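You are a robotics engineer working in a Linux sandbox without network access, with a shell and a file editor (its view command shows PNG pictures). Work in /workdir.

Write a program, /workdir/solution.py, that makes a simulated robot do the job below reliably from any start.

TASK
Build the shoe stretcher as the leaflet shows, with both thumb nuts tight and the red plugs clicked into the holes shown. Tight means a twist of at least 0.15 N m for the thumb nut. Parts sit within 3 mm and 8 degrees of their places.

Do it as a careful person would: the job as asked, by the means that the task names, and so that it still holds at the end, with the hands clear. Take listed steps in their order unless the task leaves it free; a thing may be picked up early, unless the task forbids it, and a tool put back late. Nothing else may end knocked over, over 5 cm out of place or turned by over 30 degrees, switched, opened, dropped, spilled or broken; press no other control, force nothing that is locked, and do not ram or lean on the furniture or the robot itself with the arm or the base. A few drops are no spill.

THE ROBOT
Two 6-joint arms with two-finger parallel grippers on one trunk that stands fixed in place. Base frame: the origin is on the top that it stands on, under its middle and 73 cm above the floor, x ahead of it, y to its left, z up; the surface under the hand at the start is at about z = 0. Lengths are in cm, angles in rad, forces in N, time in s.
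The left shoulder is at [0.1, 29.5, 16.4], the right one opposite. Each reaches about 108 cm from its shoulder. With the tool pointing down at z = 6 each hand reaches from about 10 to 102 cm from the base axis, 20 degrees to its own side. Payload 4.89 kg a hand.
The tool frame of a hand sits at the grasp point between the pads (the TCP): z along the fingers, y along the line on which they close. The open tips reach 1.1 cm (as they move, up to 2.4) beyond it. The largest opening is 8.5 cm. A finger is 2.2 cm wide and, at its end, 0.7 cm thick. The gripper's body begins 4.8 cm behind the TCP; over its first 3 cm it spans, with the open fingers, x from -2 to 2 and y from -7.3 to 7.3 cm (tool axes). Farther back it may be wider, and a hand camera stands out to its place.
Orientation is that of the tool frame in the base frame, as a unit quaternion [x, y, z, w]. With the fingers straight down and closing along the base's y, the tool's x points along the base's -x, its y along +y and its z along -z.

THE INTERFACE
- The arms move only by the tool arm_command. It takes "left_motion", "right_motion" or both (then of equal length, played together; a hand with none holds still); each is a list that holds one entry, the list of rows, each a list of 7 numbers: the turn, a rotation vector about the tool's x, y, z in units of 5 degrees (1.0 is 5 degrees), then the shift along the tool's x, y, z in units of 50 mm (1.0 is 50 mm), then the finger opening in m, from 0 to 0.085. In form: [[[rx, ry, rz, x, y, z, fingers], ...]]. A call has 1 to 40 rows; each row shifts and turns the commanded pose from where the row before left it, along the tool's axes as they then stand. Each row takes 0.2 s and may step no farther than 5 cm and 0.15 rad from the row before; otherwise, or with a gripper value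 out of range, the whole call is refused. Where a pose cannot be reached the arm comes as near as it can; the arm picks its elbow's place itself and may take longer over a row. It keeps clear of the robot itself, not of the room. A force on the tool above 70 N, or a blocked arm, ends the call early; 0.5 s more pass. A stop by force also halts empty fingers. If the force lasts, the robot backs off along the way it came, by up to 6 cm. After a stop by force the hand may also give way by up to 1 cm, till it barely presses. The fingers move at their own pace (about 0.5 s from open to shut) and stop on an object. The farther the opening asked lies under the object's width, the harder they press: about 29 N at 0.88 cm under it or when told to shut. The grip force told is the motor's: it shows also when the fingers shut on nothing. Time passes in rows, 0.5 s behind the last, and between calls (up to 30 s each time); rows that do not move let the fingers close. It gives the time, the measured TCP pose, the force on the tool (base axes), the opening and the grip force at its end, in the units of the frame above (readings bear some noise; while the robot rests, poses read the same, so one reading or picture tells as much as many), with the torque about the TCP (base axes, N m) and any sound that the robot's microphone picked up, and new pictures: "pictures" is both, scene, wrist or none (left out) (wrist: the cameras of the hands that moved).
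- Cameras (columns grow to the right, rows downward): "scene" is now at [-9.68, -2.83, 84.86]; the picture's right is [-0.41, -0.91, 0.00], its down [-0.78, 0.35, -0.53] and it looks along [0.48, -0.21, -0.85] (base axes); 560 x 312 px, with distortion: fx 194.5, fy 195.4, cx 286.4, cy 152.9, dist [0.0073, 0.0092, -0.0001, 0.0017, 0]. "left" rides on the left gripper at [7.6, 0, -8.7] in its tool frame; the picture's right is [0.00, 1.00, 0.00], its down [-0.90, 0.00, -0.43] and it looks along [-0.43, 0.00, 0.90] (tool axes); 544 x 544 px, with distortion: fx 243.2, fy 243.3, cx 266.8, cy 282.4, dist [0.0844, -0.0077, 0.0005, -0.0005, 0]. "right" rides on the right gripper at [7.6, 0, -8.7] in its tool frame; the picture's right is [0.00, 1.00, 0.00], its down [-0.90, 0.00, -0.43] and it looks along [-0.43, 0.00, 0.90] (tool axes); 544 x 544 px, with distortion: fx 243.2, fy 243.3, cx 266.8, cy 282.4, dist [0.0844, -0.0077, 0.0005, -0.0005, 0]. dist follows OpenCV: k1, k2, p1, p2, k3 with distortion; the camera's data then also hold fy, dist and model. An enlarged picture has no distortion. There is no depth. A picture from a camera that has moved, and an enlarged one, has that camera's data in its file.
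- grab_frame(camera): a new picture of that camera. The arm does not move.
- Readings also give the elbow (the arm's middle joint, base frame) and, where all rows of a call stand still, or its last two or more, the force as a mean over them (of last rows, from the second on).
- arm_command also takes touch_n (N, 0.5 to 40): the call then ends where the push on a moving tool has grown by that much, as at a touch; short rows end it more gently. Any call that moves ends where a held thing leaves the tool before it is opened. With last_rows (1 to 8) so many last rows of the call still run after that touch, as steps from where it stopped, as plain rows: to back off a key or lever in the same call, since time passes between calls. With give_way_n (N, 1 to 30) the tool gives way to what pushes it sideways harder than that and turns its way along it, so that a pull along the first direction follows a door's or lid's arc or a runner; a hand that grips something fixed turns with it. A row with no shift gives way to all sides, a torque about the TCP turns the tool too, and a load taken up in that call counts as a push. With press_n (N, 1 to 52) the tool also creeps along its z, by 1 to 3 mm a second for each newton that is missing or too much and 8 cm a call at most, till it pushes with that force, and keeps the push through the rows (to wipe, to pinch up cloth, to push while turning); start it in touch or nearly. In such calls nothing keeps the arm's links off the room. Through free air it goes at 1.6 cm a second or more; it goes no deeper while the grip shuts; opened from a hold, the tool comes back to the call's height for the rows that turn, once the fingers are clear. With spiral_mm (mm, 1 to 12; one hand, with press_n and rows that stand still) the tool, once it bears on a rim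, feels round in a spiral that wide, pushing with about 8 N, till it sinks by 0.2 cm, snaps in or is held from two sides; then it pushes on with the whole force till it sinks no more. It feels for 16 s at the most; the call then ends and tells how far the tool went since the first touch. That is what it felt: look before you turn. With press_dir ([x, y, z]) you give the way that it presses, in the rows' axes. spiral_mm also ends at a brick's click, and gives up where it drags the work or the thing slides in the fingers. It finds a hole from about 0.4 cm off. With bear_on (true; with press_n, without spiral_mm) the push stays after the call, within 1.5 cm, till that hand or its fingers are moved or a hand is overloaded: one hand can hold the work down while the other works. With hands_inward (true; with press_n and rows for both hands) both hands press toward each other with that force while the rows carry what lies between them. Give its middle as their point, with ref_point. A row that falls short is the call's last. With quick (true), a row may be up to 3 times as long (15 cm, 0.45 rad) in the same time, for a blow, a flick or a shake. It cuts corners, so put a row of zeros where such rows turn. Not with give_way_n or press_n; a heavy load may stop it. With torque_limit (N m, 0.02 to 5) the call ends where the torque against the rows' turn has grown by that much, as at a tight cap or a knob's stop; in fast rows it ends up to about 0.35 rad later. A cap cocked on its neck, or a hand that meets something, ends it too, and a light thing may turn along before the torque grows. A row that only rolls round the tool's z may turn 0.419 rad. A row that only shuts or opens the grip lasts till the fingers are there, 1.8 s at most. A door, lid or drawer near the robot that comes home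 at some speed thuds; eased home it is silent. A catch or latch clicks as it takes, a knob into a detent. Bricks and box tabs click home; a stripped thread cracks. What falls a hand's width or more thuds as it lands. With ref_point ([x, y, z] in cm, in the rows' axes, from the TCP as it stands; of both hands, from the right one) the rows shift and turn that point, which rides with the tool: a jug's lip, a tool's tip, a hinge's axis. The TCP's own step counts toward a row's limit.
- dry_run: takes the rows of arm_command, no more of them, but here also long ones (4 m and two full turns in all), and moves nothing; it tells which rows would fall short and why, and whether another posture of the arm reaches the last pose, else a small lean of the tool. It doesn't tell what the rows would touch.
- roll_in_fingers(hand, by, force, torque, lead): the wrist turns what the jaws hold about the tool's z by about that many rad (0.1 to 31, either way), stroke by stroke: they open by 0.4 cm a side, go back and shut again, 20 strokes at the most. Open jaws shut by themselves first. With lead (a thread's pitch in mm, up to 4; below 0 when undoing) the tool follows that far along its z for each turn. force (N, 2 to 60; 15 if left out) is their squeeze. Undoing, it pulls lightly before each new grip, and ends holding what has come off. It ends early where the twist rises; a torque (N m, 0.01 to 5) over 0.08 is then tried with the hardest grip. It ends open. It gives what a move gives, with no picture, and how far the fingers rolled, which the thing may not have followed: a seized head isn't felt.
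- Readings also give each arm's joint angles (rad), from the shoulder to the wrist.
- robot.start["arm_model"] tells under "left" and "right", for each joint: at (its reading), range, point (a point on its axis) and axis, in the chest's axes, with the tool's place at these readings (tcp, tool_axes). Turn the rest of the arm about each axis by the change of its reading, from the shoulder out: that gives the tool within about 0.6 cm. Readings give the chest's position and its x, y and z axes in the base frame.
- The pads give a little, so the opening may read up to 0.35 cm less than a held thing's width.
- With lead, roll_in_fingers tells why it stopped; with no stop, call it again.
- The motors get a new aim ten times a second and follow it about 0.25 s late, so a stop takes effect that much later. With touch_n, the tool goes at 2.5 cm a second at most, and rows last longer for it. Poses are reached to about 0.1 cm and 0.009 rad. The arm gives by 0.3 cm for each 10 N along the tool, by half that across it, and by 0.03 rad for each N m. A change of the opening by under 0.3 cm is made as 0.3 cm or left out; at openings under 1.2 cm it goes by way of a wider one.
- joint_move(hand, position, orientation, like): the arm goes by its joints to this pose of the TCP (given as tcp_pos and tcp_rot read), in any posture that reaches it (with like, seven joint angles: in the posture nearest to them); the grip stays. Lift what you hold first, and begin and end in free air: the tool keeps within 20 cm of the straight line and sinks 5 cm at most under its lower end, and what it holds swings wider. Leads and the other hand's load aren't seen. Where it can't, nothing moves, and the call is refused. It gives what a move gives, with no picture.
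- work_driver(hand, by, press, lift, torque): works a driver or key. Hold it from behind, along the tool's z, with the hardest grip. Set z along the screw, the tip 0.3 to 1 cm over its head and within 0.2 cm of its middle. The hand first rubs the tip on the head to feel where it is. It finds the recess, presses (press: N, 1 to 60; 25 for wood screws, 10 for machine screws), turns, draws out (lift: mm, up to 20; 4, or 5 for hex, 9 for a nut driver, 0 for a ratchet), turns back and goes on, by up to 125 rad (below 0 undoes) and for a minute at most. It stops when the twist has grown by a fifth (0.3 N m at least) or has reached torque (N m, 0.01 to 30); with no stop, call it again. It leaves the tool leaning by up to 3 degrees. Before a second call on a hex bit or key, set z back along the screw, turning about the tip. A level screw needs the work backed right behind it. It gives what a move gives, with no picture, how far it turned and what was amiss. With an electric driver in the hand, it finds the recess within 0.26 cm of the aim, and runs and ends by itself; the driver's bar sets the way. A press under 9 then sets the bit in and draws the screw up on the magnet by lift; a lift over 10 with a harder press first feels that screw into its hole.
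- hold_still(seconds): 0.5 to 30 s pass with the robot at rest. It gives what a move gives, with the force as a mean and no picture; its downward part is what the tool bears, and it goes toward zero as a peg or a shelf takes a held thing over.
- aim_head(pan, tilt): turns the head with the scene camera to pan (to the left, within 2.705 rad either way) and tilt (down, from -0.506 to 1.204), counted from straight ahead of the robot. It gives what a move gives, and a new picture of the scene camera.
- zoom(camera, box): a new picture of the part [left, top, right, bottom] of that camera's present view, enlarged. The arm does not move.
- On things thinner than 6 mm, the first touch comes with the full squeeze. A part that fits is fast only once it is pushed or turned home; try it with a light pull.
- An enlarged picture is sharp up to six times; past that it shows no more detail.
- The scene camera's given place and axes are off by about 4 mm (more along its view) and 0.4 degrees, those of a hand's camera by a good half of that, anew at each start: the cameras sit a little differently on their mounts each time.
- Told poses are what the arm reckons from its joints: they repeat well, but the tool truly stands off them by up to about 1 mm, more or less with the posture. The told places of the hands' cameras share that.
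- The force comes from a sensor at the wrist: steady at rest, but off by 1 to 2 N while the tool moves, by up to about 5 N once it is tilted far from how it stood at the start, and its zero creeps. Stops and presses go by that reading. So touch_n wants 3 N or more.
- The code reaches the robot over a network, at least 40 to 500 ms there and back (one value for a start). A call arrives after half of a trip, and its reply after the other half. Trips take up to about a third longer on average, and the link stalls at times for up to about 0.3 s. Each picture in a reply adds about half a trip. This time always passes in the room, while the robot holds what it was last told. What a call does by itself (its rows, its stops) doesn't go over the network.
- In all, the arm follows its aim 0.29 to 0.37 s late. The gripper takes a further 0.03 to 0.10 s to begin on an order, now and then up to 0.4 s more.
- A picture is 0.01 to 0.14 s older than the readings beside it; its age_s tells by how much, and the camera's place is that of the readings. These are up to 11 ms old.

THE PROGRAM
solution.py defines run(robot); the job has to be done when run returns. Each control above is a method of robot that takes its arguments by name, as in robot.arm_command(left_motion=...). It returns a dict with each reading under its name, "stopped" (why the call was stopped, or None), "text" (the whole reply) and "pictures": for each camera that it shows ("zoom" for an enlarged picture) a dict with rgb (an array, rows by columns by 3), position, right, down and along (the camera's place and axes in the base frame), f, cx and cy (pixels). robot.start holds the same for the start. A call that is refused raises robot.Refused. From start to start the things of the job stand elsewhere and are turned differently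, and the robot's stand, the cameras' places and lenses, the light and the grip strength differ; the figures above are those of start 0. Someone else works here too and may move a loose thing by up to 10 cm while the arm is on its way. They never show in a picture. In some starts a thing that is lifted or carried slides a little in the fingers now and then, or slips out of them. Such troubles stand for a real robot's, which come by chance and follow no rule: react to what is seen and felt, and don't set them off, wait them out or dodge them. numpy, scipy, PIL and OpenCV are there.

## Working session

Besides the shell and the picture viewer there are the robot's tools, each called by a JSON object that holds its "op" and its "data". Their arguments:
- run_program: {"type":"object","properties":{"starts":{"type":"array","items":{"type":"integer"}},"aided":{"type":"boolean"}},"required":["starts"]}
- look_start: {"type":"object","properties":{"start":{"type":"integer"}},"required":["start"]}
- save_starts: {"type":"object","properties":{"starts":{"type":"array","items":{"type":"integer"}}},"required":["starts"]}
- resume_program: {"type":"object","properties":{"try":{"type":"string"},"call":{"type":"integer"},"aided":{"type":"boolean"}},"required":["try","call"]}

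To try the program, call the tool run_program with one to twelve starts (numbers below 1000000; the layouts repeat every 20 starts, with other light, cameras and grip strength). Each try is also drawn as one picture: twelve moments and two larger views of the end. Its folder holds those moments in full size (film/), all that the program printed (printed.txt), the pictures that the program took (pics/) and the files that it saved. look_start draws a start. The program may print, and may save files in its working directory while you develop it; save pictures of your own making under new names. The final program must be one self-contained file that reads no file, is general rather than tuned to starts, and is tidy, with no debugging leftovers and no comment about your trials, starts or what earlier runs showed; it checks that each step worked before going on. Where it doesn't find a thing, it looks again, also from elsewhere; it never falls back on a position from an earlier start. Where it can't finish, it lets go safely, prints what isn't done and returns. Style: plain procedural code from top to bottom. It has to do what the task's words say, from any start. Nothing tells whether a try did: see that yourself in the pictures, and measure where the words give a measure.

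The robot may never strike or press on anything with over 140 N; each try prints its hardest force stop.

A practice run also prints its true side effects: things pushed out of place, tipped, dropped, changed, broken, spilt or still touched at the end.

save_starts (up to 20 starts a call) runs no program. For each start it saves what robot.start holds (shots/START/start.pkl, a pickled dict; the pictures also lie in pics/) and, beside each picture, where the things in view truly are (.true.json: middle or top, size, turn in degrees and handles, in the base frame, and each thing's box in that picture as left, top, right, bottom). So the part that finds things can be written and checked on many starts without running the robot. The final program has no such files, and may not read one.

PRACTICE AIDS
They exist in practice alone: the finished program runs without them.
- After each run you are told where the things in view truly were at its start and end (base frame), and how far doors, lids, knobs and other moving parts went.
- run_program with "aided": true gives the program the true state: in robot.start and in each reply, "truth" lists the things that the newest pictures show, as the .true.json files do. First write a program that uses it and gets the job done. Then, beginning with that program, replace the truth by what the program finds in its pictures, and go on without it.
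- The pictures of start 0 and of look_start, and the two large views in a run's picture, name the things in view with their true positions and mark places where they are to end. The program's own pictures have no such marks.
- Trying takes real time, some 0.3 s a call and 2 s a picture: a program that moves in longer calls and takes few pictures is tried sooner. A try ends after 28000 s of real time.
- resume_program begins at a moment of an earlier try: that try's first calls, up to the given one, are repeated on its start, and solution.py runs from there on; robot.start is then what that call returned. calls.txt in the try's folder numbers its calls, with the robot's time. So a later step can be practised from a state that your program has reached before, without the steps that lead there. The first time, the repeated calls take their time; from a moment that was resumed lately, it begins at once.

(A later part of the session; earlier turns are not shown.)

View /workdir/tmp/a.png

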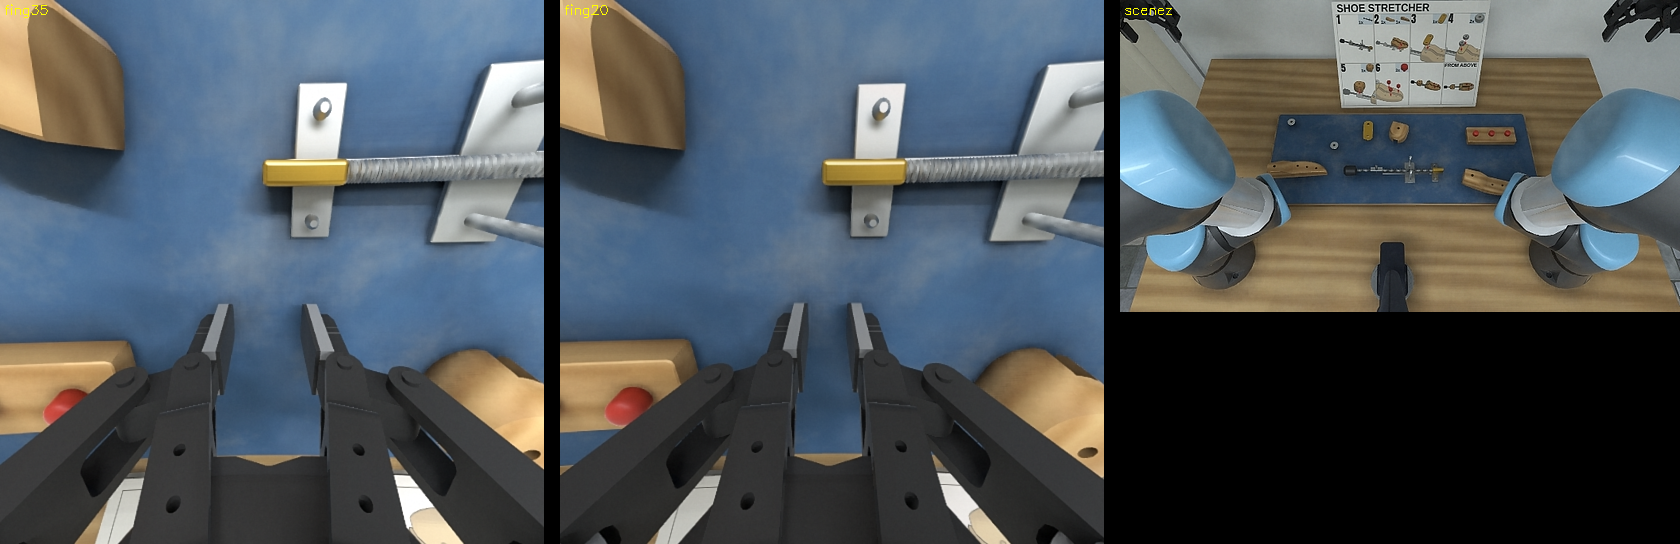

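```bash
cd /workdir; mkdir -p src; cat > dev/motion0.py <<'EOF'
import pickle, time
from types import SimpleNamespace as Rec
import cv2
import numpy as np
from scipy.spatial import ConvexHull
from scipy.spatial.transform import Rotation
HANDS = ("left", "right")
DOWN = np.diag([-1.0, 1.0, -1.0])
def turn(vector): return Rotation.from_rotvec(vector).as_matrix()
def turn_vector(matrix): return Rotation.from_matrix(matrix).as_rotvec()
def frame(position=(0, 0, 0), rotation=np.eye(3)):
    pose = np.eye(4); pose[:3, :3], pose[:3, 3] = rotation, position
    return pose
def yawed(a): return turn([0,0,a])
inv=np.linalg.inv
def apply(pose, points): return np.asarray(points, float) @ pose[:3, :3].T + pose[:3, 3]
def wrap(a): return (a + np.pi) % (2 * np.pi) - np.pi
W=Rec()
def tool(hand):
    return frame(W.read[hand + "_tcp_pos"], Rotation.from_quat(W.read[hand + "_tcp_rot"]).as_matrix())
def camera_pose(p): return frame(p["position"], np.column_stack([p["right"], p["down"], p["along"]]))
def init(robot):
    W.robot=robot; W.read=robot.start
    W.aim={h:tool(h) for h in HANDS}; W.opening={h:8.5 for h in HANDS}
    W.mount={h:inv(tool(h))@camera_pose(robot.start['pictures'][h]) for h in HANDS}
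    W.lens={h:robot.start['pictures'][h] for h in HANDS}
    W.base={h:np.array(robot.start['arm_model'][h]['point'][0][:2]) for h in HANDS}
def heading(hand, position):
    d=np.asarray(position)[:2]-W.base[hand]; side=1 if hand=='left' else -1
    return np.arctan2(d[1],d[0])+side*np.arcsin(min(1,13.4/np.linalg.norm(d)))
def lean_and_yaw(hand, pose):
    up=-pose[:3,2]; axis=np.cross([0,0,1],up)
    lean=axis/max(np.linalg.norm(axis),1e-9)*np.arccos(np.clip(up[2],-1,1))
    flat=turn(-lean)@pose[:3,:3]@DOWN
    h=heading(hand,pose[:3,3])
    return lean, h+wrap(np.arctan2(flat[1,0],flat[0,0])-h)
def between(hand,a,b,step=4.5,least=1):
    la,ya=lean_and_yaw(hand,a); lb,yb=lean_and_yaw(hand,b)
    n=max(least,int(np.ceil(max(np.linalg.norm(b[:3,3]-a[:3,3])/step,np.hypot(np.linalg.norm(lb-la),yb-ya)/0.135))))
    return [frame(a[:3,3]+(b[:3,3]-a[:3,3])*s, turn(la+(lb-la)*s)@yawed(ya+(yb-ya)*s)@DOWN) for s in np.arange(1,n+1)/n]
def rows_for(start,poses,opening):
    rows=[]
    for pose in poses:
        d=inv(start)@pose; start=pose
        rows.append([float(x) for x in (*(turn_vector(d[:3,:3])/np.radians(5)),*(d[:3,3]/5),opening/100)])
    return rows
def move(goals,opening=None,step=4.5,rest=2,**kw):
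    paths={}
    for h,g in goals.items():
        if opening is not None: W.opening[h]=opening
        p=[];a=W.aim[h]
        for b in (g if isinstance(g,list) else [g]):
            p+=between(h,a,b,step); a=b
        paths[h]=p
    n=max(map(len,paths.values()))+rest
    for h,p in paths.items(): p+=[p[-1]]*(n-len(p))
    for i in range(0,n,40):
        W.read=W.robot.arm_command(**{h+'_motion':[rows_for(W.aim[h],p[i:i+40],W.opening[h])] for h,p in paths.items()},**kw)
        for h,p in paths.items():
            W.aim[h]=p[i:i+40][-1]
            d=inv(W.aim[h])@tool(h)
            print('  move',h,W.read['t'],np.round(W.aim[h][:3,3],2),'err',np.round(d[:3,3],2),np.round(np.degrees(turn_vector(d[:3,:3])),2),W.read[h+'_force'],W.read[h+'_wrist_torque'],W.read[h+'_grip_width'],W.read['stopped'] or '')
            if W.read['stopped'] or np.linalg.norm(d[:3,3])>0.5 or np.linalg.norm(turn_vector(d[:3,:3]))>0.03: W.aim[h]=tool(h)
        if W.read['stopped']: break
    return W.read['stopped']
def down(p,yaw=0,pitch=0): return frame(p,yawed(yaw)@turn([0,-pitch,0])@DOWN)
def facing(hand,target,dist,yaw=0,slant=0,pitch=0):
    """tool pose whose camera is dist from target, line of sight slant from vertical"""
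    pose=down([0,0,0],yaw,pitch)
    sight=yawed(yaw)@[np.sin(slant),0,-np.cos(slant)]
    pose[:3,3]=np.asarray(target)-dist*sight-pose[:3,:3]@W.mount[hand][:3,3]
    return pose
def snap(hand,points=None,name=None,box=None):
    L=W.lens[hand]; size=np.array(L['rgb'].shape[1::-1])
    if box is None:
        c=apply(inv(tool(hand)@W.mount[hand]),points); xy=c[:,:2]/np.maximum(c[:,2:],1)
        r2=np.minimum((xy**2).sum(1,keepdims=True),3)
        uv=np.clip(xy*(1+L['dist'][0]*r2+L['dist'][1]*r2**2)*L['f']+[L['cx'],L['cy']],0,size)
        half=np.clip(np.ptp(uv,axis=0).max()/2,46,size.min()/2); mid=np.clip((uv.min(0)+uv.max(0))/2,half,size-half)
        box=[int(v) for v in (*(mid-half),*(mid+half))]
    r=W.robot.zoom(camera=hand,box=box); p=r['pictures']['zoom']
    p['hand']=hand; p['tool']=tool(hand); p['opening']=W.read[hand+'_grip_width']; p['truth']=r.get('truth')
    if name: pickle.dump(p,open(name+'.pkl','wb')); cv2.imwrite(name+'.png',p['rgb'][:,:,::-1])
    return p
def ball(c,r): return np.asarray(c)+np.vstack([np.eye(3),-np.eye(3)])*r
EOF
cat dev/motion0.py > solution.py; cat >> solution.py <<'EOF'
def run(robot):
    init(robot)
    T={t['name']:t for t in robot.start['truth']}
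    L=np.array(T['stretcher leaflet']['centre'])
    move({h:[down([*tool(h)[:2,3],38]),down([34,s*27,32])] for h,s in zip(HANDS,(1,-1))},rest=3)
    for h in HANDS:
        snap(h,box=[0,0,544,544],name='sv_'+h)
    move({h:down([42,s*27,30],0,-0.3) for h,s in zip(HANDS,(1,-1))},rest=3)
    for h in HANDS:
        snap(h,box=[0,0,544,544],name='sw_'+h)
    C=L+[-4.5,-15,-6]
    move({'right':facing('right',C,26,0,np.radians(55),np.radians(40))},rest=3)
    snap('right',ball(C,8),'leaf')
EOF
```

```text
(no output)
```

{"op": "run_program", "data": {"starts": [0,1,2,3,4,5,6,7,9,10,11,12], "aided": true}}

```text
start 0: the program ran to its end; ended at 9 s after 8 calls; force stops 0; side effects: none; picture: runs/007_start0/film.png
truly, at the start (base frame, cm): stretcher spindle middle [26.6, -12.7, 4.0], turned -176.0 degrees; left wooden toe half middle [29.8, 15.9, 3.1], turned -86.0 degrees; right wooden toe half middle [20.2, -22.7, 3.1], turned 169.0 degrees; brass hinge plate middle [42.5, -3.0, 1.9], turned -90.0 degrees; wooden heel block middle [45.3, -14.3, 3.1], turned 77.0 degrees; thumb nut middle [35.0, 0.1, 1.7], turned -29.0 degrees; thumb nut middle [37.4, 18.6, 1.7], turned 167.0 degrees; red bunion plug middle [40.5, -34.4, 3.0], turned -90.0 degrees; red bunion plug middle [40.5, -39.0, 3.0], turned -90.0 degrees; red bunion plug middle [40.5, -43.6, 3.0], turned -90.0 degrees; drilled plug block middle [40.5, -39.0, 1.9], turned -90.0 degrees; stretcher leaflet middle [60.9, -19.4, 13.3], turned -91.0 degrees; blue work board middle [34.5, -13.0, 0.9], turned -90.0 degrees
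truly, at the end (base frame, cm): stretcher spindle middle [26.6, -12.7, 4.0], turned -176.0 degrees; left wooden toe half middle [29.8, 15.9, 3.1], turned -86.0 degrees; right wooden toe half middle [20.2, -22.7, 3.1], turned 169.0 degrees; brass hinge plate middle [42.5, -3.0, 1.9], turned -90.0 degrees; wooden heel block middle [45.3, -14.3, 3.1], turned 77.0 degrees; thumb nut middle [35.0, 0.1, 1.7], turned -29.0 degrees; thumb nut middle [37.4, 18.6, 1.7], turned 167.0 degrees; drilled plug block middle [40.5, -39.0, 1.9], turned -90.0 degrees; stretcher leaflet middle [60.9, -19.4, 13.3], turned -91.0 degrees; blue work board middle [34.5, -13.0, 0.9], turned -90.0 degrees
  move left 3.3 [34. 27. 32.] err [-0.02 -0.04  0.06] [0. 0. 0.] [0.0, 0.2, -0.3] [-0.01, 0.01, 0.0] 8.53 
  move right 3.3 [ 34. -27.  32.] err [0.05 0.   0.03] [-0.11  0.   -0.  ] [0.5, -0.1, 0.0] [0.01, 0.06, 0.0] 8.53 
  move left 5.4 [42. 27. 30.] err [-0.03 -0.04  0.01] [-0.11 -0.17 -0.02] [-0.1, 0.3, -0.5] [-0.06, 0.01, 0.01] 8.53 
  move right 5.4 [ 42. -27.  30.] err [0.03 0.   0.1 ] [-0.21 -0.05 -0.15] [-0.5, 0.0, -0.3] [-0.02, -0.08, 0.01] 8.53 
  move right 8.6 [ 46.52 -34.37  20.32] err [ 0.03 -0.06 -0.03] [-0.04 -0.13 -0.11] [0.9, -0.5, 0.1] [0.09, 0.13, 0.04] 8.53

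start 1: the program ran to its end; ended at 8 s after 8 calls; force stops 0; side effects: none; picture: runs/007_start1/film.png
truly, at the start (base frame, cm): stretcher spindle middle [21.6, 5.7, 4.0], turned -116.0 degrees; left wooden toe half middle [27.8, 33.0, 3.1], turned -85.0 degrees; right wooden toe half middle [25.7, -16.8, 3.1], turned -7.0 degrees; brass hinge plate middle [40.7, 14.3, 1.9], turned -89.0 degrees; wooden heel block middle [41.7, 4.8, 3.1], turned 104.0 degrees; thumb nut middle [37.8, 21.0, 1.7], turned -22.0 degrees; thumb nut middle [42.9, 32.8, 1.7], turned 161.0 degrees; red bunion plug middle [39.0, -17.2, 3.0], turned -89.0 degrees; red bunion plug middle [39.1, -21.8, 3.0], turned -89.0 degrees; red bunion plug middle [39.1, -26.4, 3.0], turned -89.0 degrees; stretcher leaflet middle [61.1, 1.9, 13.3], turned -89.0 degrees; drilled plug block middle [39.1, -21.8, 1.9], turned -89.0 degrees; blue work board middle [32.8, 4.2, 0.9], turned -89.0 degrees
truly, at the end (base frame, cm): stretcher spindle middle [21.6, 5.7, 4.0], turned -116.0 degrees; left wooden toe half middle [27.8, 33.0, 3.1], turned -85.0 degrees; right wooden toe half middle [25.7, -16.8, 3.1], turned -7.0 degrees; brass hinge plate middle [40.7, 14.3, 1.9], turned -89.0 degrees; wooden heel block middle [41.7, 4.8, 3.1], turned 104.0 degrees; thumb nut middle [37.8, 21.0, 1.7], turned -22.0 degrees; thumb nut middle [42.9, 32.8, 1.7], turned 161.0 degrees; red bunion plug middle [39.0, -17.2, 3.0], turned -89.0 degrees; drilled plug block middle [39.1, -21.8, 1.9], turned -89.0 degrees; stretcher leaflet middle [61.1, 1.9, 13.3], turned -89.0 degrees; blue work board middle [32.8, 4.2, 0.9], turned -89.0 degrees
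  move left 2.7 [34. 27. 32.] err [ 0.   -0.05  0.06] [0. 0. 0.] [0.6, 0.4, 0.1] [-0.06, 0.09, 0.01] 8.5 
  move right 2.7 [ 34. -27.  32.] err [-0.01 -0.01  0.  ] [ 0.  0. -0.] [0.6, 0.0, 0.0] [0.01, 0.1, 0.0] 8.5 
  move left 4.8 [42. 27. 30.] err [-0.06 -0.04  0.08] [ 0.    0.06 -0.  ] [0.6, 0.4, -0.6] [-0.07, 0.08, 0.04] 8.5 
  move right 4.8 [ 42. -27.  30.] err [0.02 0.06 0.04] [ 0.11 -0.17  0.02] [0.0, -0.2, -1.0] [0.04, -0.01, 0.01] 8.5 
  move right 8.2 [ 46.7  -13.14  20.34] err [-0.07 -0.02 -0.01] [-0.03  0.01  0.25] [0.6, 0.5, 1.6] [-0.09, 0.26, -0.08] 8.5

start 2: the program ran to its end; ended at 11 s after 8 calls; force stops 0; side effects: none; picture: runs/007_start2/film.png
truly, at the start (base frame, cm): stretcher spindle middle [18.3, -11.7, 4.0], turned 135.0 degrees; left wooden toe half middle [24.8, 15.9, 3.1], turned -86.0 degrees; right wooden toe half middle [22.2, -35.1, 3.1], turned -141.0 degrees; brass hinge plate middle [37.5, -3.0, 1.9], turned -90.0 degrees; wooden heel block middle [35.3, -20.1, 3.1], turned -5.0 degrees; thumb nut middle [34.2, 2.1, 1.7], turned -69.0 degrees; thumb nut middle [15.0, 14.4, 1.7], turned -25.0 degrees; red bunion plug middle [35.5, -34.4, 3.0], turned -90.0 degrees; red bunion plug middle [35.5, -39.0, 3.0], turned -90.0 degrees; red bunion plug middle [35.5, -43.6, 3.0], turned -90.0 degrees; stretcher leaflet middle [55.8, -14.7, 13.3], turned -90.0 degrees; drilled plug block middle [35.5, -39.0, 1.9], turned -90.0 degrees; blue work board middle [29.5, -13.0, 0.9], turned -90.0 degrees
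truly, at the end (base frame, cm): stretcher spindle middle [18.3, -11.7, 4.0], turned 135.0 degrees; left wooden toe half middle [24.8, 15.9, 3.1], turned -86.0 degrees; right wooden toe half middle [22.2, -35.1, 3.1], turned -141.0 degrees; brass hinge plate middle [37.5, -3.0, 1.9], turned -90.0 degrees; wooden heel block middle [35.3, -20.1, 3.1], turned -5.0 degrees; thumb nut middle [34.2, 2.1, 1.7], turned -69.0 degrees; thumb nut middle [15.0, 14.4, 1.7], turned -25.0 degrees; red bunion plug middle [35.5, -34.4, 3.0], turned -90.0 degrees; drilled plug block middle [35.5, -39.0, 1.9], turned -90.0 degrees; stretcher leaflet middle [55.8, -14.7, 13.3], turned -90.0 degrees; blue work board middle [29.5, -13.0, 0.9], turned -90.0 degrees
  move left 4.0 [34. 27. 32.] err [ 0.13 -0.05  0.02] [ 0.    0.   -0.11] [0.2, 0.3, 0.2] [-0.04, 0.01, -0.01] 8.53 
  move right 4.0 [ 34. -27.  32.] err [-0.06  0.01 -0.01] [ 0.    0.   -0.11] [0.3, -0.8, -0.3] [0.11, 0.02, 0.0] 8.53 
  move left 6.8 [42. 27. 30.] err [ 0.08 -0.01  0.  ] [-0.1  -0.28 -0.13] [0.8, 0.6, -0.5] [-0.11, 0.11, 0.04] 8.53 
  move right 6.8 [ 42. -27.  30.] err [-0.09  0.02  0.05] [ 0.02 -0.28 -0.11] [-0.5, 0.1, 0.2] [-0.01, -0.07, -0.03] 8.53 
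  move right 10.7 [ 41.47 -29.66  20.39] err [-0.05  0.01  0.  ] [-0.04  0.01 -0.11] [1.1, -0.9, 1.4] [0.13, 0.21, 0.13] 8.53

start 3: the program ran to its end; ended at 11 s after 8 calls; force stops 0; side effects: none; picture: runs/007_start3/film.png
truly, at the start (base frame, cm): stretcher spindle middle [20.4, -2.4, 4.0], turned 138.0 degrees; left wooden toe half middle [29.8, 25.9, 3.1], turned -86.0 degrees; right wooden toe half middle [27.0, -20.1, 3.1], turned 171.0 degrees; brass hinge plate middle [42.5, 7.0, 1.9], turned -90.0 degrees; wooden heel block middle [45.3, -0.4, 3.1], turned -12.0 degrees; thumb nut middle [32.4, 13.0, 1.7], turned -70.0 degrees; thumb nut middle [37.2, 19.7, 1.7], turned -157.0 degrees; red bunion plug middle [40.5, -24.4, 3.0], turned -90.0 degrees; red bunion plug middle [40.5, -29.0, 3.0], turned -90.0 degrees; red bunion plug middle [40.5, -33.6, 3.0], turned -90.0 degrees; stretcher leaflet middle [61.1, 6.7, 13.3], turned -90.0 degrees; drilled plug block middle [40.5, -29.0, 1.9], turned -90.0 degrees; blue work board middle [34.5, -3.0, 0.9], turned -90.0 degrees
truly, at the end (base frame, cm): stretcher spindle middle [20.4, -2.4, 4.0], turned 138.0 degrees; left wooden toe half middle [29.8, 25.9, 3.1], turned -86.0 degrees; right wooden toe half middle [27.0, -20.1, 3.1], turned 171.0 degrees; brass hinge plate middle [42.5, 7.0, 1.9], turned -90.0 degrees; wooden heel block middle [45.3, -0.4, 3.1], turned -12.0 degrees; thumb nut middle [32.4, 13.0, 1.7], turned -70.0 degrees; thumb nut middle [37.2, 19.7, 1.7], turned -157.0 degrees; stretcher leaflet middle [61.1, 6.7, 13.3], turned -90.0 degrees; blue work board middle [34.5, -3.0, 0.9], turned -90.0 degrees; drilled plug block middle [40.5, -29.0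, 1.9], turned -90.0 degrees
  move left 3.3 [34. 27. 32.] err [-0.03  0.02  0.03] [0. 0. 0.] [-0.1, -0.1, -0.4] [0.02, -0.02, -0.01] 8.52 
  move right 3.3 [ 34. -27.  32.] err [-0.05 -0.02 -0.03] [ 0.    0.11 -0.  ] [-0.1, -0.5, -0.3] [0.09, -0.04, 0.0] 8.52 
  move left 6.3 [42. 27. 30.] err [-0.01 -0.04  0.02] [-0.11  0.06 -0.02] [0.0, -0.6, 0.0] [0.08, 0.03, -0.03] 8.52 
  move right 6.3 [ 42. -27.  30.] err [-0.02  0.01  0.06] [ 0.   -0.05  0.  ] [-0.1, -0.8, -0.4] [0.1, 0.01, -0.04] 8.52 
  move right 10.4 [46.7  -8.35 20.37] err [-0.05 -0.02  0.01] [-0.03  0.12  0.25] [-1.7, -0.5, -0.3] [0.06, -0.23, 0.03] 8.52

start 4: the program ran to its end; ended at 12 s after 8 calls; force stops 0; side effects: none; picture: runs/007_start4/film.png
truly, at the start (base frame, cm): stretcher spindle middle [29.0, -5.5, 4.0], turned -90.0 degrees; left wooden toe half middle [29.8, 20.9, 3.1], turned -86.0 degrees; right wooden toe half middle [31.2, -45.7, 3.1], turned -66.0 degrees; brass hinge plate middle [42.5, 2.0, 1.9], turned -90.0 degrees; wooden heel block middle [43.4, -14.6, 3.1], turned -63.0 degrees; thumb nut middle [35.1, -5.2, 1.7], turned -165.0 degrees; thumb nut middle [36.2, 26.4, 1.7], turned -54.0 degrees; red bunion plug middle [40.5, -29.4, 3.0], turned -90.0 degrees; red bunion plug middle [40.5, -34.0, 3.0], turned -90.0 degrees; red bunion plug middle [40.5, -38.6, 3.0], turned -90.0 degrees; stretcher leaflet middle [60.5, -8.0, 13.3], turned -90.0 degrees; drilled plug block middle [40.5, -34.0, 1.9], turned -90.0 degrees; blue work board middle [34.5, -8.0, 0.9], turned -90.0 degrees
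truly, at the end (base frame, cm): stretcher spindle middle [29.0, -5.5, 4.0], turned -90.0 degrees; left wooden toe half middle [29.8, 20.9, 3.1], turned -86.0 degrees; right wooden toe half middle [31.2, -45.7, 3.1], turned -66.0 degrees; brass hinge plate middle [42.5, 2.0, 1.9], turned -90.0 degrees; wooden heel block middle [43.4, -14.6, 3.1], turned -63.0 degrees; thumb nut middle [35.1, -5.2, 1.7], turned -165.0 degrees; thumb nut middle [36.2, 26.4, 1.7], turned -54.0 degrees; red bunion plug middle [40.5, -29.4, 3.0], turned -90.0 degrees; red bunion plug middle [40.5, -34.0, 3.0], turned -90.0 degrees; drilled plug block middle [40.5, -34.0, 1.9], turned -90.0 degrees; stretcher leaflet middle [60.5, -8.0, 13.3], turned -90.0 degrees; blue work board middle [34.5, -8.0, 0.9], turned -90.0 degrees
  move left 3.3 [34. 27. 32.] err [ 0.06 -0.02  0.01] [ 0.    0.   -0.11] [0.6, -0.2, 0.2] [0.04, 0.06, -0.02] 8.53 
  move right 3.3 [ 34. -27.  32.] err [ 0.04  0.06 -0.04] [ 0.11 -0.11 -0.11] [0.5, 0.3, -0.6] [-0.02, 0.09, 0.0] 8.53 
  move left 6.8 [42. 27. 30.] err [ 0.03 -0.05  0.03] [-0.34 -0.05 -0.05] [-0.5, 0.0, 0.2] [-0.01, -0.06, -0.01] 8.53 
  move right 6.8 [ 42. -27.  30.] err [ 0.06  0.03 -0.  ] [ 0.02  0.06 -0.11] [-0.4, 0.5, 0.0] [-0.06, -0.05, 0.02] 8.53 
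  move right 11.2 [ 46.18 -23.04  20.4 ] err [ 0.04  0.   -0.  ] [ 0.03  0.12 -0.25] [-0.8, 1.3, 0.1] [-0.17, -0.08, -0.1] 8.53

start 5: the program ran to its end; ended at 12 s after 8 calls; force stops 0; side effects: none; picture: runs/007_start5/film.png
truly, at the start (base frame, cm): stretcher spindle middle [26.7, -5.1, 4.0], turned -93.0 degrees; left wooden toe half middle [28.9, 21.2, 3.1], turned -89.0 degrees; right wooden toe half middle [26.1, -28.5, 3.1], turned -81.0 degrees; brass hinge plate middle [40.6, 1.7, 1.9], turned -93.0 degrees; wooden heel block middle [41.6, -16.7, 3.1], turned -63.0 degrees; thumb nut middle [36.6, -6.0, 1.7], turned 90.0 degrees; thumb nut middle [34.0, 24.1, 1.7], turned 85.0 degrees; red bunion plug middle [37.0, -29.5, 3.0], turned -93.0 degrees; red bunion plug middle [36.8, -34.1, 3.0], turned -93.0 degrees; red bunion plug middle [36.5, -38.7, 3.0], turned -93.0 degrees; stretcher leaflet middle [61.4, -6.9, 13.3], turned -91.0 degrees; drilled plug block middle [36.8, -34.1, 1.9], turned -93.0 degrees; blue work board middle [32.1, -7.9, 0.9], turned -93.0 degrees
truly, at the end (base frame, cm): stretcher spindle middle [26.7, -5.1, 4.0], turned -93.0 degrees; left wooden toe half middle [28.9, 21.2, 3.1], turned -89.0 degrees; right wooden toe half middle [26.1, -28.5, 3.1], turned -81.0 degrees; brass hinge plate middle [40.6, 1.7, 1.9], turned -93.0 degrees; wooden heel block middle [41.6, -16.7, 3.1], turned -63.0 degrees; thumb nut middle [36.6, -6.0, 1.7], turned 90.0 degrees; thumb nut middle [34.0, 24.1, 1.7], turned 85.0 degrees; red bunion plug middle [37.0, -29.5, 3.0], turned -93.0 degrees; stretcher leaflet middle [61.4, -6.9, 13.3], turned -91.0 degrees; drilled plug block middle [36.8, -34.1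, 1.9], turned -93.0 degrees; blue work board middle [32.1, -7.9, 0.9], turned -93.0 degrees
  move left 3.5 [34. 27. 32.] err [-0.04 -0.01  0.06] [-0.11 -0.11  0.11] [-0.2, -0.2, -0.3] [0.04, -0.05, 0.0] 8.51 
  move right 3.5 [ 34. -27.  32.] err [-0.01 -0.05 -0.03] [ 0.    0.11 -0.  ] [0.3, -0.5, -0.1] [0.08, 0.04, 0.0] 8.51 
  move left 6.8 [42. 27. 30.] err [-0.03 -0.01  0.05] [-0.13  0.17  0.1 ] [-0.3, -0.3, -0.8] [0.04, 0.01, 0.0] 8.51 
  move right 6.8 [ 42. -27.  30.] err [-0.04 -0.06  0.04] [ 0.   -0.17  0.  ] [-0.9, 0.1, 0.1] [-0.08, -0.14, 0.03] 8.51 
  move right 11.0 [ 46.99 -21.89  20.3 ] err [ 0.01 -0.03  0.05] [ 0.   -0.13  0.  ] [2.5, -1.5, -0.4] [0.2, 0.26, 0.11] 8.51

start 6: the program ran to its end; ended at 9 s after 8 calls; force stops 0; side effects: none; picture: runs/007_start6/film.png
truly, at the start (base frame, cm): stretcher spindle middle [23.6, 4.9, 4.0], turned -89.0 degrees; left wooden toe half middle [24.2, 31.3, 3.1], turned -85.0 degrees; right wooden toe half middle [20.9, -19.8, 3.1], turned 78.0 degrees; brass hinge plate middle [37.0, 12.6, 1.9], turned -89.0 degrees; wooden heel block middle [39.8, 4.6, 3.1], turned -73.0 degrees; thumb nut middle [33.7, 7.0, 1.7], turned 128.0 degrees; thumb nut middle [31.9, 26.3, 1.7], turned -4.0 degrees; red bunion plug middle [35.3, -18.8, 3.0], turned -89.0 degrees; red bunion plug middle [35.4, -23.4, 3.0], turned -89.0 degrees; red bunion plug middle [35.4, -28.0, 3.0], turned -89.0 degrees; stretcher leaflet middle [55.5, 2.0, 13.3], turned -90.0 degrees; blue work board middle [29.1, 2.5, 0.9], turned -89.0 degrees; drilled plug block middle [35.4, -23.4, 1.9], turned -89.0 degrees
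truly, at the end (base frame, cm): stretcher spindle middle [23.6, 4.9, 4.0], turned -89.0 degrees; left wooden toe half middle [24.2, 31.3, 3.1], turned -85.0 degrees; right wooden toe half middle [20.9, -19.8, 3.1], turned 78.0 degrees; brass hinge plate middle [37.0, 12.6, 1.9], turned -89.0 degrees; wooden heel block middle [39.8, 4.6, 3.1], turned -73.0 degrees; thumb nut middle [33.7, 7.0, 1.7], turned 128.0 degrees; thumb nut middle [31.9, 26.3, 1.7], turned -4.0 degrees; red bunion plug middle [35.3, -18.8, 3.0], turned -89.0 degrees; red bunion plug middle [35.4, -23.4, 3.0], turned -89.0 degrees; red bunion plug middle [35.4, -28.0, 3.0], turned -89.0 degrees; drilled plug block middle [35.4, -23.4, 1.9], turned -89.0 degrees; stretcher leaflet middle [55.5, 2.0, 13.3], turned -90.0 degrees; blue work board middle [29.1, 2.5, 0.9], turned -89.0 degrees
  move left 3.0 [34. 27. 32.] err [-0.04  0.01  0.02] [ 0.    0.   -0.11] [-0.4, -0.2, -0.2] [0.06, -0.06, -0.01] 8.51 
  move right 3.0 [ 34. -27.  32.] err [-0.03  0.03  0.03] [-0.11  0.11 -0.  ] [0.2, 0.1, 0.2] [0.0, 0.04, 0.01] 8.51 
  move left 5.2 [42. 27. 30.] err [-0.06  0.03  0.01] [-0.1  -0.17 -0.13] [-0.7, -0.1, -0.3] [0.01, -0.08, 0.02] 8.51 
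  move right 5.2 [ 42. -27.  30.] err [-0.05  0.    0.05] [ 0.23 -0.05  0.03] [-0.3, -0.6, -0.2] [0.08, -0.03, -0.01] 8.51 
  move right 8.5 [ 41.09 -13.06  20.32] err [-0.03 -0.03  0.02] [0.19 0.23 0.18] [0.5, 1.3, 1.2] [-0.17, 0.14, -0.12] 8.51

start 7: the program ran to its end; ended at 10 s after 8 calls; force stops 0; side effects: none; picture: runs/007_start7/film.png
truly, at the start (base frame, cm): stretcher spindle middle [27.5, -8.7, 4.0], turned -109.0 degrees; left wooden toe half middle [29.8, 20.9, 3.1], turned -86.0 degrees; right wooden toe half middle [28.8, -38.8, 3.1], turned -145.0 degrees; brass hinge plate middle [42.5, 2.0, 1.9], turned -90.0 degrees; wooden heel block middle [41.6, -5.8, 3.1], turned 151.0 degrees; thumb nut middle [38.6, 9.2, 1.7], turned -136.0 degrees; thumb nut middle [45.8, 16.5, 1.7], turned 17.0 degrees; red bunion plug middle [40.5, -29.4, 3.0], turned -90.0 degrees; red bunion plug middle [40.5, -34.0, 3.0], turned -90.0 degrees; red bunion plug middle [40.5, -38.6, 3.0], turned -90.0 degrees; stretcher leaflet middle [61.0, -3.9, 13.3], turned -91.0 degrees; drilled plug block middle [40.5, -34.0, 1.9], turned -90.0 degrees; blue work board middle [34.5, -8.0, 0.9], turned -90.0 degrees
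truly, at the end (base frame, cm): stretcher spindle middle [27.5, -8.7, 4.0], turned -109.0 degrees; left wooden toe half middle [29.8, 20.9, 3.1], turned -86.0 degrees; right wooden toe half middle [28.8, -38.8, 3.1], turned -145.0 degrees; brass hinge plate middle [42.5, 2.0, 1.9], turned -90.0 degrees; wooden heel block middle [41.6, -5.8, 3.1], turned 151.0 degrees; thumb nut middle [38.6, 9.2, 1.7], turned -136.0 degrees; thumb nut middle [45.8, 16.5, 1.7], turned 17.0 degrees; stretcher leaflet middle [61.0, -3.9, 13.3], turned -91.0 degrees; drilled plug block middle [40.5, -34.0, 1.9], turned -90.0 degrees; blue work board middle [34.5, -8.0, 0.9], turned -90.0 degrees
  move left 3.5 [34. 27. 32.] err [-0.04  0.05 -0.01] [-0.    0.11 -0.11] [0.6, -0.5, 0.0] [0.11, 0.07, 0.02] 8.5 
  move right 3.5 [ 34. -27.  32.] err [ 0.03 -0.04  0.02] [ 0.  0. -0.] [0.4, -0.1, 0.0] [0.02, 0.06, 0.0] 8.5 
  move left 6.0 [42. 27. 30.] err [-0.02  0.07  0.  ] [ 0.11 -0.05  0.02] [-0.4, -0.5, -0.7] [0.11, -0.06, 0.02] 8.5 
  move right 6.0 [ 42. -27.  30.] err [-0.   -0.09  0.08] [-0.11 -0.05 -0.02] [-0.5, -0.4, -0.2] [0.06, -0.05, -0.01] 8.5 
  move right 9.3 [ 46.68 -18.81  20.37] err [ 0.01 -0.09  0.01] [-0.03  0.23  0.25] [1.3, 1.6, 1.3] [-0.18, 0.22, -0.17] 8.5

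start 9: the program ran to its end; ended at 9 s after 8 calls; force stops 0; side effects: none; picture: runs/007_start9/film.png
truly, at the start (base frame, cm): stretcher spindle middle [20.0, 0.7, 4.0], turned 144.0 degrees; left wooden toe half middle [29.0, 26.4, 3.1], turned -87.0 degrees; right wooden toe half middle [17.4, -15.9, 3.1], turned -177.0 degrees; brass hinge plate middle [41.2, 7.2, 1.9], turned -91.0 degrees; wooden heel block middle [41.7, -2.7, 3.1], turned -151.0 degrees; thumb nut middle [39.4, 17.3, 1.7], turned -91.0 degrees; thumb nut middle [45.0, 23.4, 1.7], turned 119.0 degrees; red bunion plug middle [38.4, -24.1, 3.0], turned -91.0 degrees; red bunion plug middle [38.2, -28.7, 3.0], turned -91.0 degrees; red bunion plug middle [38.1, -33.3, 3.0], turned -91.0 degrees; stretcher leaflet middle [60.5, -3.0, 13.3], turned -90.0 degrees; drilled plug block middle [38.2, -28.7, 1.9], turned -91.0 degrees; blue work board middle [32.9, -2.6, 0.9], turned -91.0 degrees
truly, at the end (base frame, cm): stretcher spindle middle [20.0, 0.7, 4.0], turned 144.0 degrees; left wooden toe half middle [29.0, 26.4, 3.1], turned -87.0 degrees; right wooden toe half middle [17.4, -15.9, 3.1], turned -177.0 degrees; brass hinge plate middle [41.2, 7.2, 1.9], turned -91.0 degrees; wooden heel block middle [41.7, -2.7, 3.1], turned -151.0 degrees; thumb nut middle [39.4, 17.3, 1.7], turned -91.0 degrees; thumb nut middle [45.0, 23.4, 1.7], turned 119.0 degrees; red bunion plug middle [38.4, -24.1, 3.0], turned -91.0 degrees; drilled plug block middle [38.2, -28.7, 1.9], turned -91.0 degrees; stretcher leaflet middle [60.5, -3.0, 13.3], turned -90.0 degrees; blue work board middle [32.9, -2.6, 0.9], turned -91.0 degrees
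  move left 3.1 [34. 27. 32.] err [ 0.   -0.01  0.08] [-0.    0.11  0.11] [0.2, -0.1, 0.0] [0.02, 0.03, 0.01] 8.53 
  move right 3.1 [ 34. -27.  32.] err [0.01 0.01 0.04] [-0.11  0.11 -0.  ] [-0.5, 0.0, 0.0] [0.01, -0.04, -0.01] 8.53 
  move left 5.4 [42. 27. 30.] err [-0.08  0.    0.06] [0.1  0.06 0.13] [-0.6, -0.9, -0.7] [0.1, -0.07, -0.03] 8.53 
  move right 5.4 [ 42. -27.  30.] err [-0.07  0.02  0.04] [ 0.11 -0.05  0.02] [-0.6, -1.1, -0.6] [0.13, -0.06, -0.04] 8.53 
  move right 8.9 [ 46.16 -17.93  20.33] err [-0.03  0.01  0.03] [0.15 0.23 0.07] [-0.6, 1.5, 1.7] [-0.14, 0.13, -0.12] 8.53

start 10: the program ran to its end; ended at 12 s after 8 calls; force stops 0; side effects: none; picture: runs/007_start10/film.png
truly, at the start (base frame, cm): stretcher spindle middle [26.6, -0.6, 4.0], turned 25.0 degrees; left wooden toe half middle [29.8, 35.9, 3.1], turned -86.0 degrees; right wooden toe half middle [29.3, -23.7, 3.1], turned -113.0 degrees; brass hinge plate middle [42.5, 17.0, 1.9], turned -90.0 degrees; wooden heel block middle [45.5, -1.0, 3.1], turned -123.0 degrees; thumb nut middle [30.8, 14.8, 1.7], turned 123.0 degrees; thumb nut middle [22.8, 23.9, 1.7], turned -34.0 degrees; red bunion plug middle [40.5, -14.4, 3.0], turned -90.0 degrees; red bunion plug middle [40.5, -19.0, 3.0], turned -90.0 degrees; red bunion plug middle [40.5, -23.6, 3.0], turned -90.0 degrees; stretcher leaflet middle [61.7, 5.2, 13.3], turned -90.0 degrees; drilled plug block middle [40.5, -19.0, 1.9], turned -90.0 degrees; blue work board middle [34.5, 7.0, 0.9], turned -90.0 degrees
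truly, at the end (base frame, cm): stretcher spindle middle [26.6, -0.6, 4.0], turned 25.0 degrees; left wooden toe half middle [29.8, 35.9, 3.1], turned -86.0 degrees; right wooden toe half middle [29.3, -23.7, 3.1], turned -113.0 degrees; brass hinge plate middle [42.5, 17.0, 1.9], turned -90.0 degrees; wooden heel block middle [45.5, -1.0, 3.1], turned -123.0 degrees; thumb nut middle [30.8, 14.8, 1.7], turned 123.0 degrees; thumb nut middle [22.8, 23.9, 1.7], turned -34.0 degrees; red bunion plug middle [40.5, -14.4, 3.0], turned -90.0 degrees; drilled plug block middle [40.5, -19.0, 1.9], turned -90.0 degrees; stretcher leaflet middle [61.7, 5.2, 13.3], turned -90.0 degrees; blue work board middle [34.5, 7.0, 0.9], turned -90.0 degrees
  move left 3.1 [34. 27. 32.] err [-0.03  0.01  0.01] [ 0.    0.   -0.11] [-0.1, -0.4, 0.2] [0.05, -0.01, 0.0] 8.51 
  move right 3.1 [ 34. -27.  32.] err [ 0.   -0.03  0.  ] [0.   0.11 0.11] [0.7, -0.8, -0.3] [0.13, 0.11, 0.0] 8.51 
  move left 6.8 [42. 27. 30.] err [-0.01 -0.05  0.05] [-0.21 -0.17 -0.15] [-0.5, -0.5, 0.0] [0.08, -0.07, -0.02] 8.51 
  move right 6.8 [ 42. -27.  30.] err [-0.02 -0.02  0.04] [-0.02 -0.05  0.11] [-1.1, -1.0, 0.2] [0.14, -0.16, -0.02] 8.51 
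  move right 11.5 [47.36 -9.89 20.34] err [-0.02  0.02 -0.  ] [0.12 0.12 0.32] [0.1, 1.3, -1.0] [-0.14, -0.11, -0.13] 8.51

start 11: the program ran to its end; ended at 10 s after 8 calls; force stops 0; side effects: none; picture: runs/007_start11/film.png
truly, at the start (base frame, cm): stretcher spindle middle [28.6, 1.5, 4.0], turned -90.0 degrees; left wooden toe half middle [29.2, 27.9, 3.1], turned -86.0 degrees; right wooden toe half middle [26.8, -28.6, 3.1], turned -60.0 degrees; brass hinge plate middle [42.0, 9.1, 1.9], turned -90.0 degrees; wooden heel block middle [39.9, -2.3, 3.1], turned -33.0 degrees; thumb nut middle [35.5, 12.6, 1.7], turned -3.0 degrees; thumb nut middle [19.4, 28.2, 1.7], turned -118.0 degrees; stretcher leaflet middle [60.5, -3.0, 13.3], turned -90.0 degrees; drilled plug block middle [40.3, -26.9, 1.9], turned -90.0 degrees; blue work board middle [34.1, -1.0, 0.9], turned -90.0 degrees
truly, at the end (base frame, cm): stretcher spindle middle [28.6, 1.5, 4.0], turned -90.0 degrees; left wooden toe half middle [29.2, 27.9, 3.1], turned -86.0 degrees; right wooden toe half middle [26.8, -28.6, 3.1], turned -60.0 degrees; brass hinge plate middle [42.0, 9.1, 1.9], turned -90.0 degrees; wooden heel block middle [39.9, -2.3, 3.1], turned -33.0 degrees; thumb nut middle [35.5, 12.6, 1.7], turned -3.0 degrees; thumb nut middle [19.4, 28.2, 1.7], turned -118.0 degrees; red bunion plug middle [40.3, -22.3, 3.0], turned -90.0 degrees; red bunion plug middle [40.3, -26.9, 3.0], turned -90.0 degrees; red bunion plug middle [40.4, -31.5, 3.0], turned -90.0 degrees; drilled plug block middle [40.3, -26.9, 1.9], turned -90.0 degrees; stretcher leaflet middle [60.5, -3.0, 13.3], turned -90.0 degrees; blue work board middle [34.1, -1.0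, 0.9], turned -90.0 degrees
  move left 3.4 [34. 27. 32.] err [-0.06 -0.03  0.07] [ 0.    0.   -0.11] [-0.2, -0.5, 0.1] [0.07, -0.03, 0.0] 8.52 
  move right 3.4 [ 34. -27.  32.] err [0.01 0.02 0.01] [ 0.23 -0.11 -0.  ] [0.5, -0.1, 0.0] [0.01, 0.07, 0.0] 8.52 
  move left 5.9 [42. 27. 30.] err [-0.07 -0.02 -0.01] [ 0.    0.17 -0.  ] [-0.3, 0.1, -1.5] [-0.03, 0.02, 0.0] 8.52 
  move right 5.9 [ 42. -27.  30.] err [-0.05 -0.02 -0.01] [-0.1  -0.28 -0.13] [-0.4, -0.3, 0.5] [0.0, -0.08, -0.02] 8.52 
  move right 9.4 [ 46.13 -17.91  20.36] err [-0.04  0.01  0.01] [-0.07  0.23  0.15] [1.6, 0.6, -0.8] [-0.01, 0.05, -0.05] 8.52

start 12: the program ran to its end; ended at 9 s after 8 calls; force stops 0; side effects: none; picture: runs/007_start12/film.png
truly, at the start (base frame, cm): stretcher spindle middle [27.3, -11.6, 4.0], turned 87.0 degrees; left wooden toe half middle [29.8, 25.9, 3.1], turned -86.0 degrees; right wooden toe half middle [29.5, -35.2, 3.1], turned -84.0 degrees; brass hinge plate middle [42.5, 7.0, 1.9], turned -90.0 degrees; wooden heel block middle [45.1, -2.3, 3.1], turned -73.0 degrees; thumb nut middle [35.5, -2.2, 1.7], turned -67.0 degrees; thumb nut middle [45.8, 30.0, 1.7], turned -165.0 degrees; red bunion plug middle [40.5, -24.4, 3.0], turned -90.0 degrees; red bunion plug middle [40.5, -29.0, 3.0], turned -90.0 degrees; red bunion plug middle [40.5, -33.6, 3.0], turned -90.0 degrees; stretcher leaflet middle [60.5, -3.0, 13.3], turned -90.0 degrees; drilled plug block middle [40.5, -29.0, 1.9], turned -90.0 degrees; blue work board middle [34.5, -3.0, 0.9], turned -90.0 degrees
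truly, at the end (base frame, cm): stretcher spindle middle [27.3, -11.6, 4.0], turned 87.0 degrees; left wooden toe half middle [29.8, 25.9, 3.1], turned -86.0 degrees; right wooden toe half middle [29.5, -35.2, 3.1], turned -84.0 degrees; brass hinge plate middle [42.5, 7.0, 1.9], turned -90.0 degrees; wooden heel block middle [45.1, -2.3, 3.1], turned -73.0 degrees; thumb nut middle [35.5, -2.2, 1.7], turned -67.0 degrees; thumb nut middle [45.8, 30.0, 1.7], turned -165.0 degrees; red bunion plug middle [40.5, -24.4, 3.0], turned -90.0 degrees; red bunion plug middle [40.5, -29.0, 3.0], turned -90.0 degrees; drilled plug block middle [40.5, -29.0, 1.9], turned -90.0 degrees; stretcher leaflet middle [60.5, -3.0, 13.3], turned -90.0 degrees; blue work board middle [34.5, -3.0, 0.9], turned -90.0 degrees
  move left 3.3 [34. 27. 32.] err [ 0.08 -0.13  0.04] [-0.    0.11 -0.23] [0.1, 0.1, 0.3] [-0.02, 0.01, -0.01] 8.52 
  move right 3.3 [ 34. -27.  32.] err [ 0.05 -0.06  0.07] [ 0.  0. -0.] [0.2, 0.1, -0.3] [0.01, 0.02, 0.0] 8.52 
  move left 5.5 [42. 27. 30.] err [ 0.02 -0.04  0.05] [ 0.36 -0.17 -0.06] [-0.1, -0.1, 0.2] [0.01, 0.0, -0.01] 8.52 
  move right 5.5 [ 42. -27.  30.] err [-0.01 -0.01  0.02] [-0.    0.06  0.  ] [-0.3, 0.8, 0.2] [-0.12, -0.04, 0.03] 8.52 
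  move right 8.8 [ 46.18 -17.89  20.39] err [ 0.   -0.07 -0.02] [0.19 0.12 0.18] [-0.1, -0.6, 0.7] [0.07, 0.0, 0.07] 8.52
```

```bash
cd /workdir; ls runs; cat runs/007*/printed.txt | head -30
```

```text
002_start1
003_start8
004_start8
005_start8
006_start8
007_start0
007_start1
007_start10
007_start11
007_start12
007_start2
007_start3
007_start4
007_start5
007_start6
007_start7
007_start9
  move left 3.3 [34. 27. 32.] err [-0.02 -0.04  0.06] [0. 0. 0.] [0.0, 0.2, -0.3] [-0.01, 0.01, 0.0] 8.53 
  move right 3.3 [ 34. -27.  32.] err [0.05 0.   0.03] [-0.11  0.   -0.  ] [0.5, -0.1, 0.0] [0.01, 0.06, 0.0] 8.53 
  move left 5.4 [42. 27. 30.] err [-0.03 -0.04  0.01] [-0.11 -0.17 -0.02] [-0.1, 0.3, -0.5] [-0.06, 0.01, 0.01] 8.53 
  move right 5.4 [ 42. -27.  30.] err [0.03 0.   0.1 ] [-0.21 -0.05 -0.15] [-0.5, 0.0, -0.3] [-0.02, -0.08, 0.01] 8.53 
  move right 8.6 [ 46.52 -34.37  20.32] err [ 0.03 -0.06 -0.03] [-0.04 -0.13 -0.11] [0.9, -0.5, 0.1] [0.09, 0.13, 0.04] 8.53 
  move left 2.7 [34. 27. 32.] err [ 0.   -0.05  0.06] [0. 0. 0.] [0.6, 0.4, 0.1] [-0.06, 0.09, 0.01] 8.5 
  move right 2.7 [ 34. -27.  32.] err [-0.01 -0.01  0.  ] [ 0.  0. -0.] [0.6, 0.0, 0.0] [0.01, 0.1, 0.0] 8.5 
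  move left 4.8 [42. 27. 30.] err [-0.06 -0.04  0.08] [ 0.    0.06 -0.  ] [0.6, 0.4, -0.6] [-0.07, 0.08, 0.04] 8.5 
  move right 4.8 [ 42. -27.  30.] err [0.02 0.06 0.04] [ 0.11 -0.17  0.02] [0.0, -0.2, -1.0] [0.04, -0.01, 0.01] 8.5 
  move right 8.2 [ 46.7  -13.14  20.34] err [-0.07 -0.02 -0.01] [-0.03  0.01  0.25] [0.6, 0.5, 1.6] [-0.09, 0.26, -0.08] 8.5 
  move left 3.1 [34. 27. 32.] err [-0.03  0.01  0.01] [ 0.    0.   -0.11] [-0.1, -0.4, 0.2] [0.05, -0.01, 0.0] 8.51 
  move right 3.1 [ 34. -27.  32.] err [ 0.   -0.03  0.  ] [0.   0.11 0.11] [0.7, -0.8, -0.3] [0.13, 0.11, 0.0] 8.51 
  move left 6.8 [42. 27. 30.] err [-0.01 -0.05  0.05] [-0.21 -0.17 -0.15] [-0.5, -0.5, 0.0] [0.08, -0.07, -0.02] 8.51 
  move right 6.8 [ 42. -27.  30.] err [-0.02 -0.02  0.04] [-0.02 -0.05  0.11] [-1.1, -1.0, 0.2] [0.14, -0.16, -0.02] 8.51 
  move right 11.5 [47.36 -9.89 20.34] err [-0.02  0.02 -0.  ] [0.12 0.12 0.32] [0.1, 1.3, -1.0] [-0.14, -0.11, -0.13] 8.51 
  move left 3.4 [34. 27. 32.] err [-0.06 -0.03  0.07] [ 0.    0.   -0.11] [-0.2, -0.5, 0.1] [0.07, -0.03, 0.0] 8.52 
  move right 3.4 [ 34. -27.  32.] err [0.01 0.02 0.01] [ 0.23 -0.11 -0.  ] [0.5, -0.1, 0.0] [0.01, 0.07, 0.0] 8.52 
  move left 5.9 [42. 27. 30.] err [-0.07 -0.02 -0.01] [ 0.    0.17 -0.  ] [-0.3, 0.1, -1.5] [-0.03, 0.02, 0.0] 8.52 
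  move right 5.9 [ 42. -27.  30.] err [-0.05 -0.02 -0.01] [-0.1  -0.28 -0.13] [-0.4, -0.3, 0.5] [0.0, -0.08, -0.02] 8.52 
  move right 9.4 [ 46.13 -17.91  20.36] err [-0.04  0.01  0.01] [-0.07  0.23  0.15] [1.6, 0.6, -0.8] [-0.01, 0.05, -0.05] 8.52 
  move left 3.3 [34. 27. 32.] err [ 0.08 -0.13  0.04] [-0.    0.11 -0.23] [0.1, 0.1, 0.3] [-0.02, 0.01, -0.01] 8.52 
  move right 3.3 [ 34. -27.  32.] err [ 0.05 -0.06  0.07] [ 0.  0. -0.] [0.2, 0.1, -0.3] [0.01, 0.02, 0.0] 8.52 
  move left 5.5 [42. 27. 30.] err [ 0.02 -0.04  0.05] [ 0.36 -0.17 -0.06] [-0.1, -0.1, 0.2] [0.01, 0.0, -0.01] 8.52 
  move right 5.5 [ 42. -27.  30.] err [-0.01 -0.01  0.02] [-0.    0.06  0.  ] [-0.3, 0.8, 0.2] [-0.12, -0.04, 0.03] 8.52 
  move right 8.8 [ 46.18 -17.89  20.39] err [ 0.   -0.07 -0.02] [0.19 0.12 0.18] [-0.1, -0.6, 0.7] [0.07, 0.0, 0.07] 8.52 
  move left 4.0 [34. 27. 32.] err [ 0.13 -0.05  0.02] [ 0.    0.   -0.11] [0.2, 0.3, 0.2] [-0.04, 0.01, -0.01] 8.53 
  move right 4.0 [ 34. -27.  32.] err [-0.06  0.01 -0.01] [ 0.    0.   -0.11] [0.3, -0.8, -0.3] [0.11, 0.02, 0.0] 8.53 
  move left 6.8 [42. 27. 30.] err [ 0.08 -0.01  0.  ] [-0.1  -0.28 -0.13] [0.8, 0.6, -0.5] [-0.11, 0.11, 0.04] 8.53 
  move right 6.8 [ 42. -27.  30.] err [-0.09  0.02  0.05] [ 0.02 -0.28 -0.11] [-0.5, 0.1, 0.2] [-0.01, -0.07, -0.03] 8.53 
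  move right 10.7 [ 41.47 -29.66  20.39] err [-0.05  0.01  0.  ] [-0.04  0.01 -0.11] [1.1, -0.9, 1.4] [0.13, 0.21, 0.13] 8.53 
```

```bash
cd /workdir; sed -i "s/^W=Rec()/W=Rec()\n_log=open('log.txt','w')\nimport builtins\ndef print(*a): builtins.print(*a,file=_log,flush=True)/" dev/motion0.py solution.py; grep -n "_log" solution.py
```

```text
19:_log=open('log.txt','w')
21:def print(*a): builtins.print(*a,file=_log,flush=True)
```

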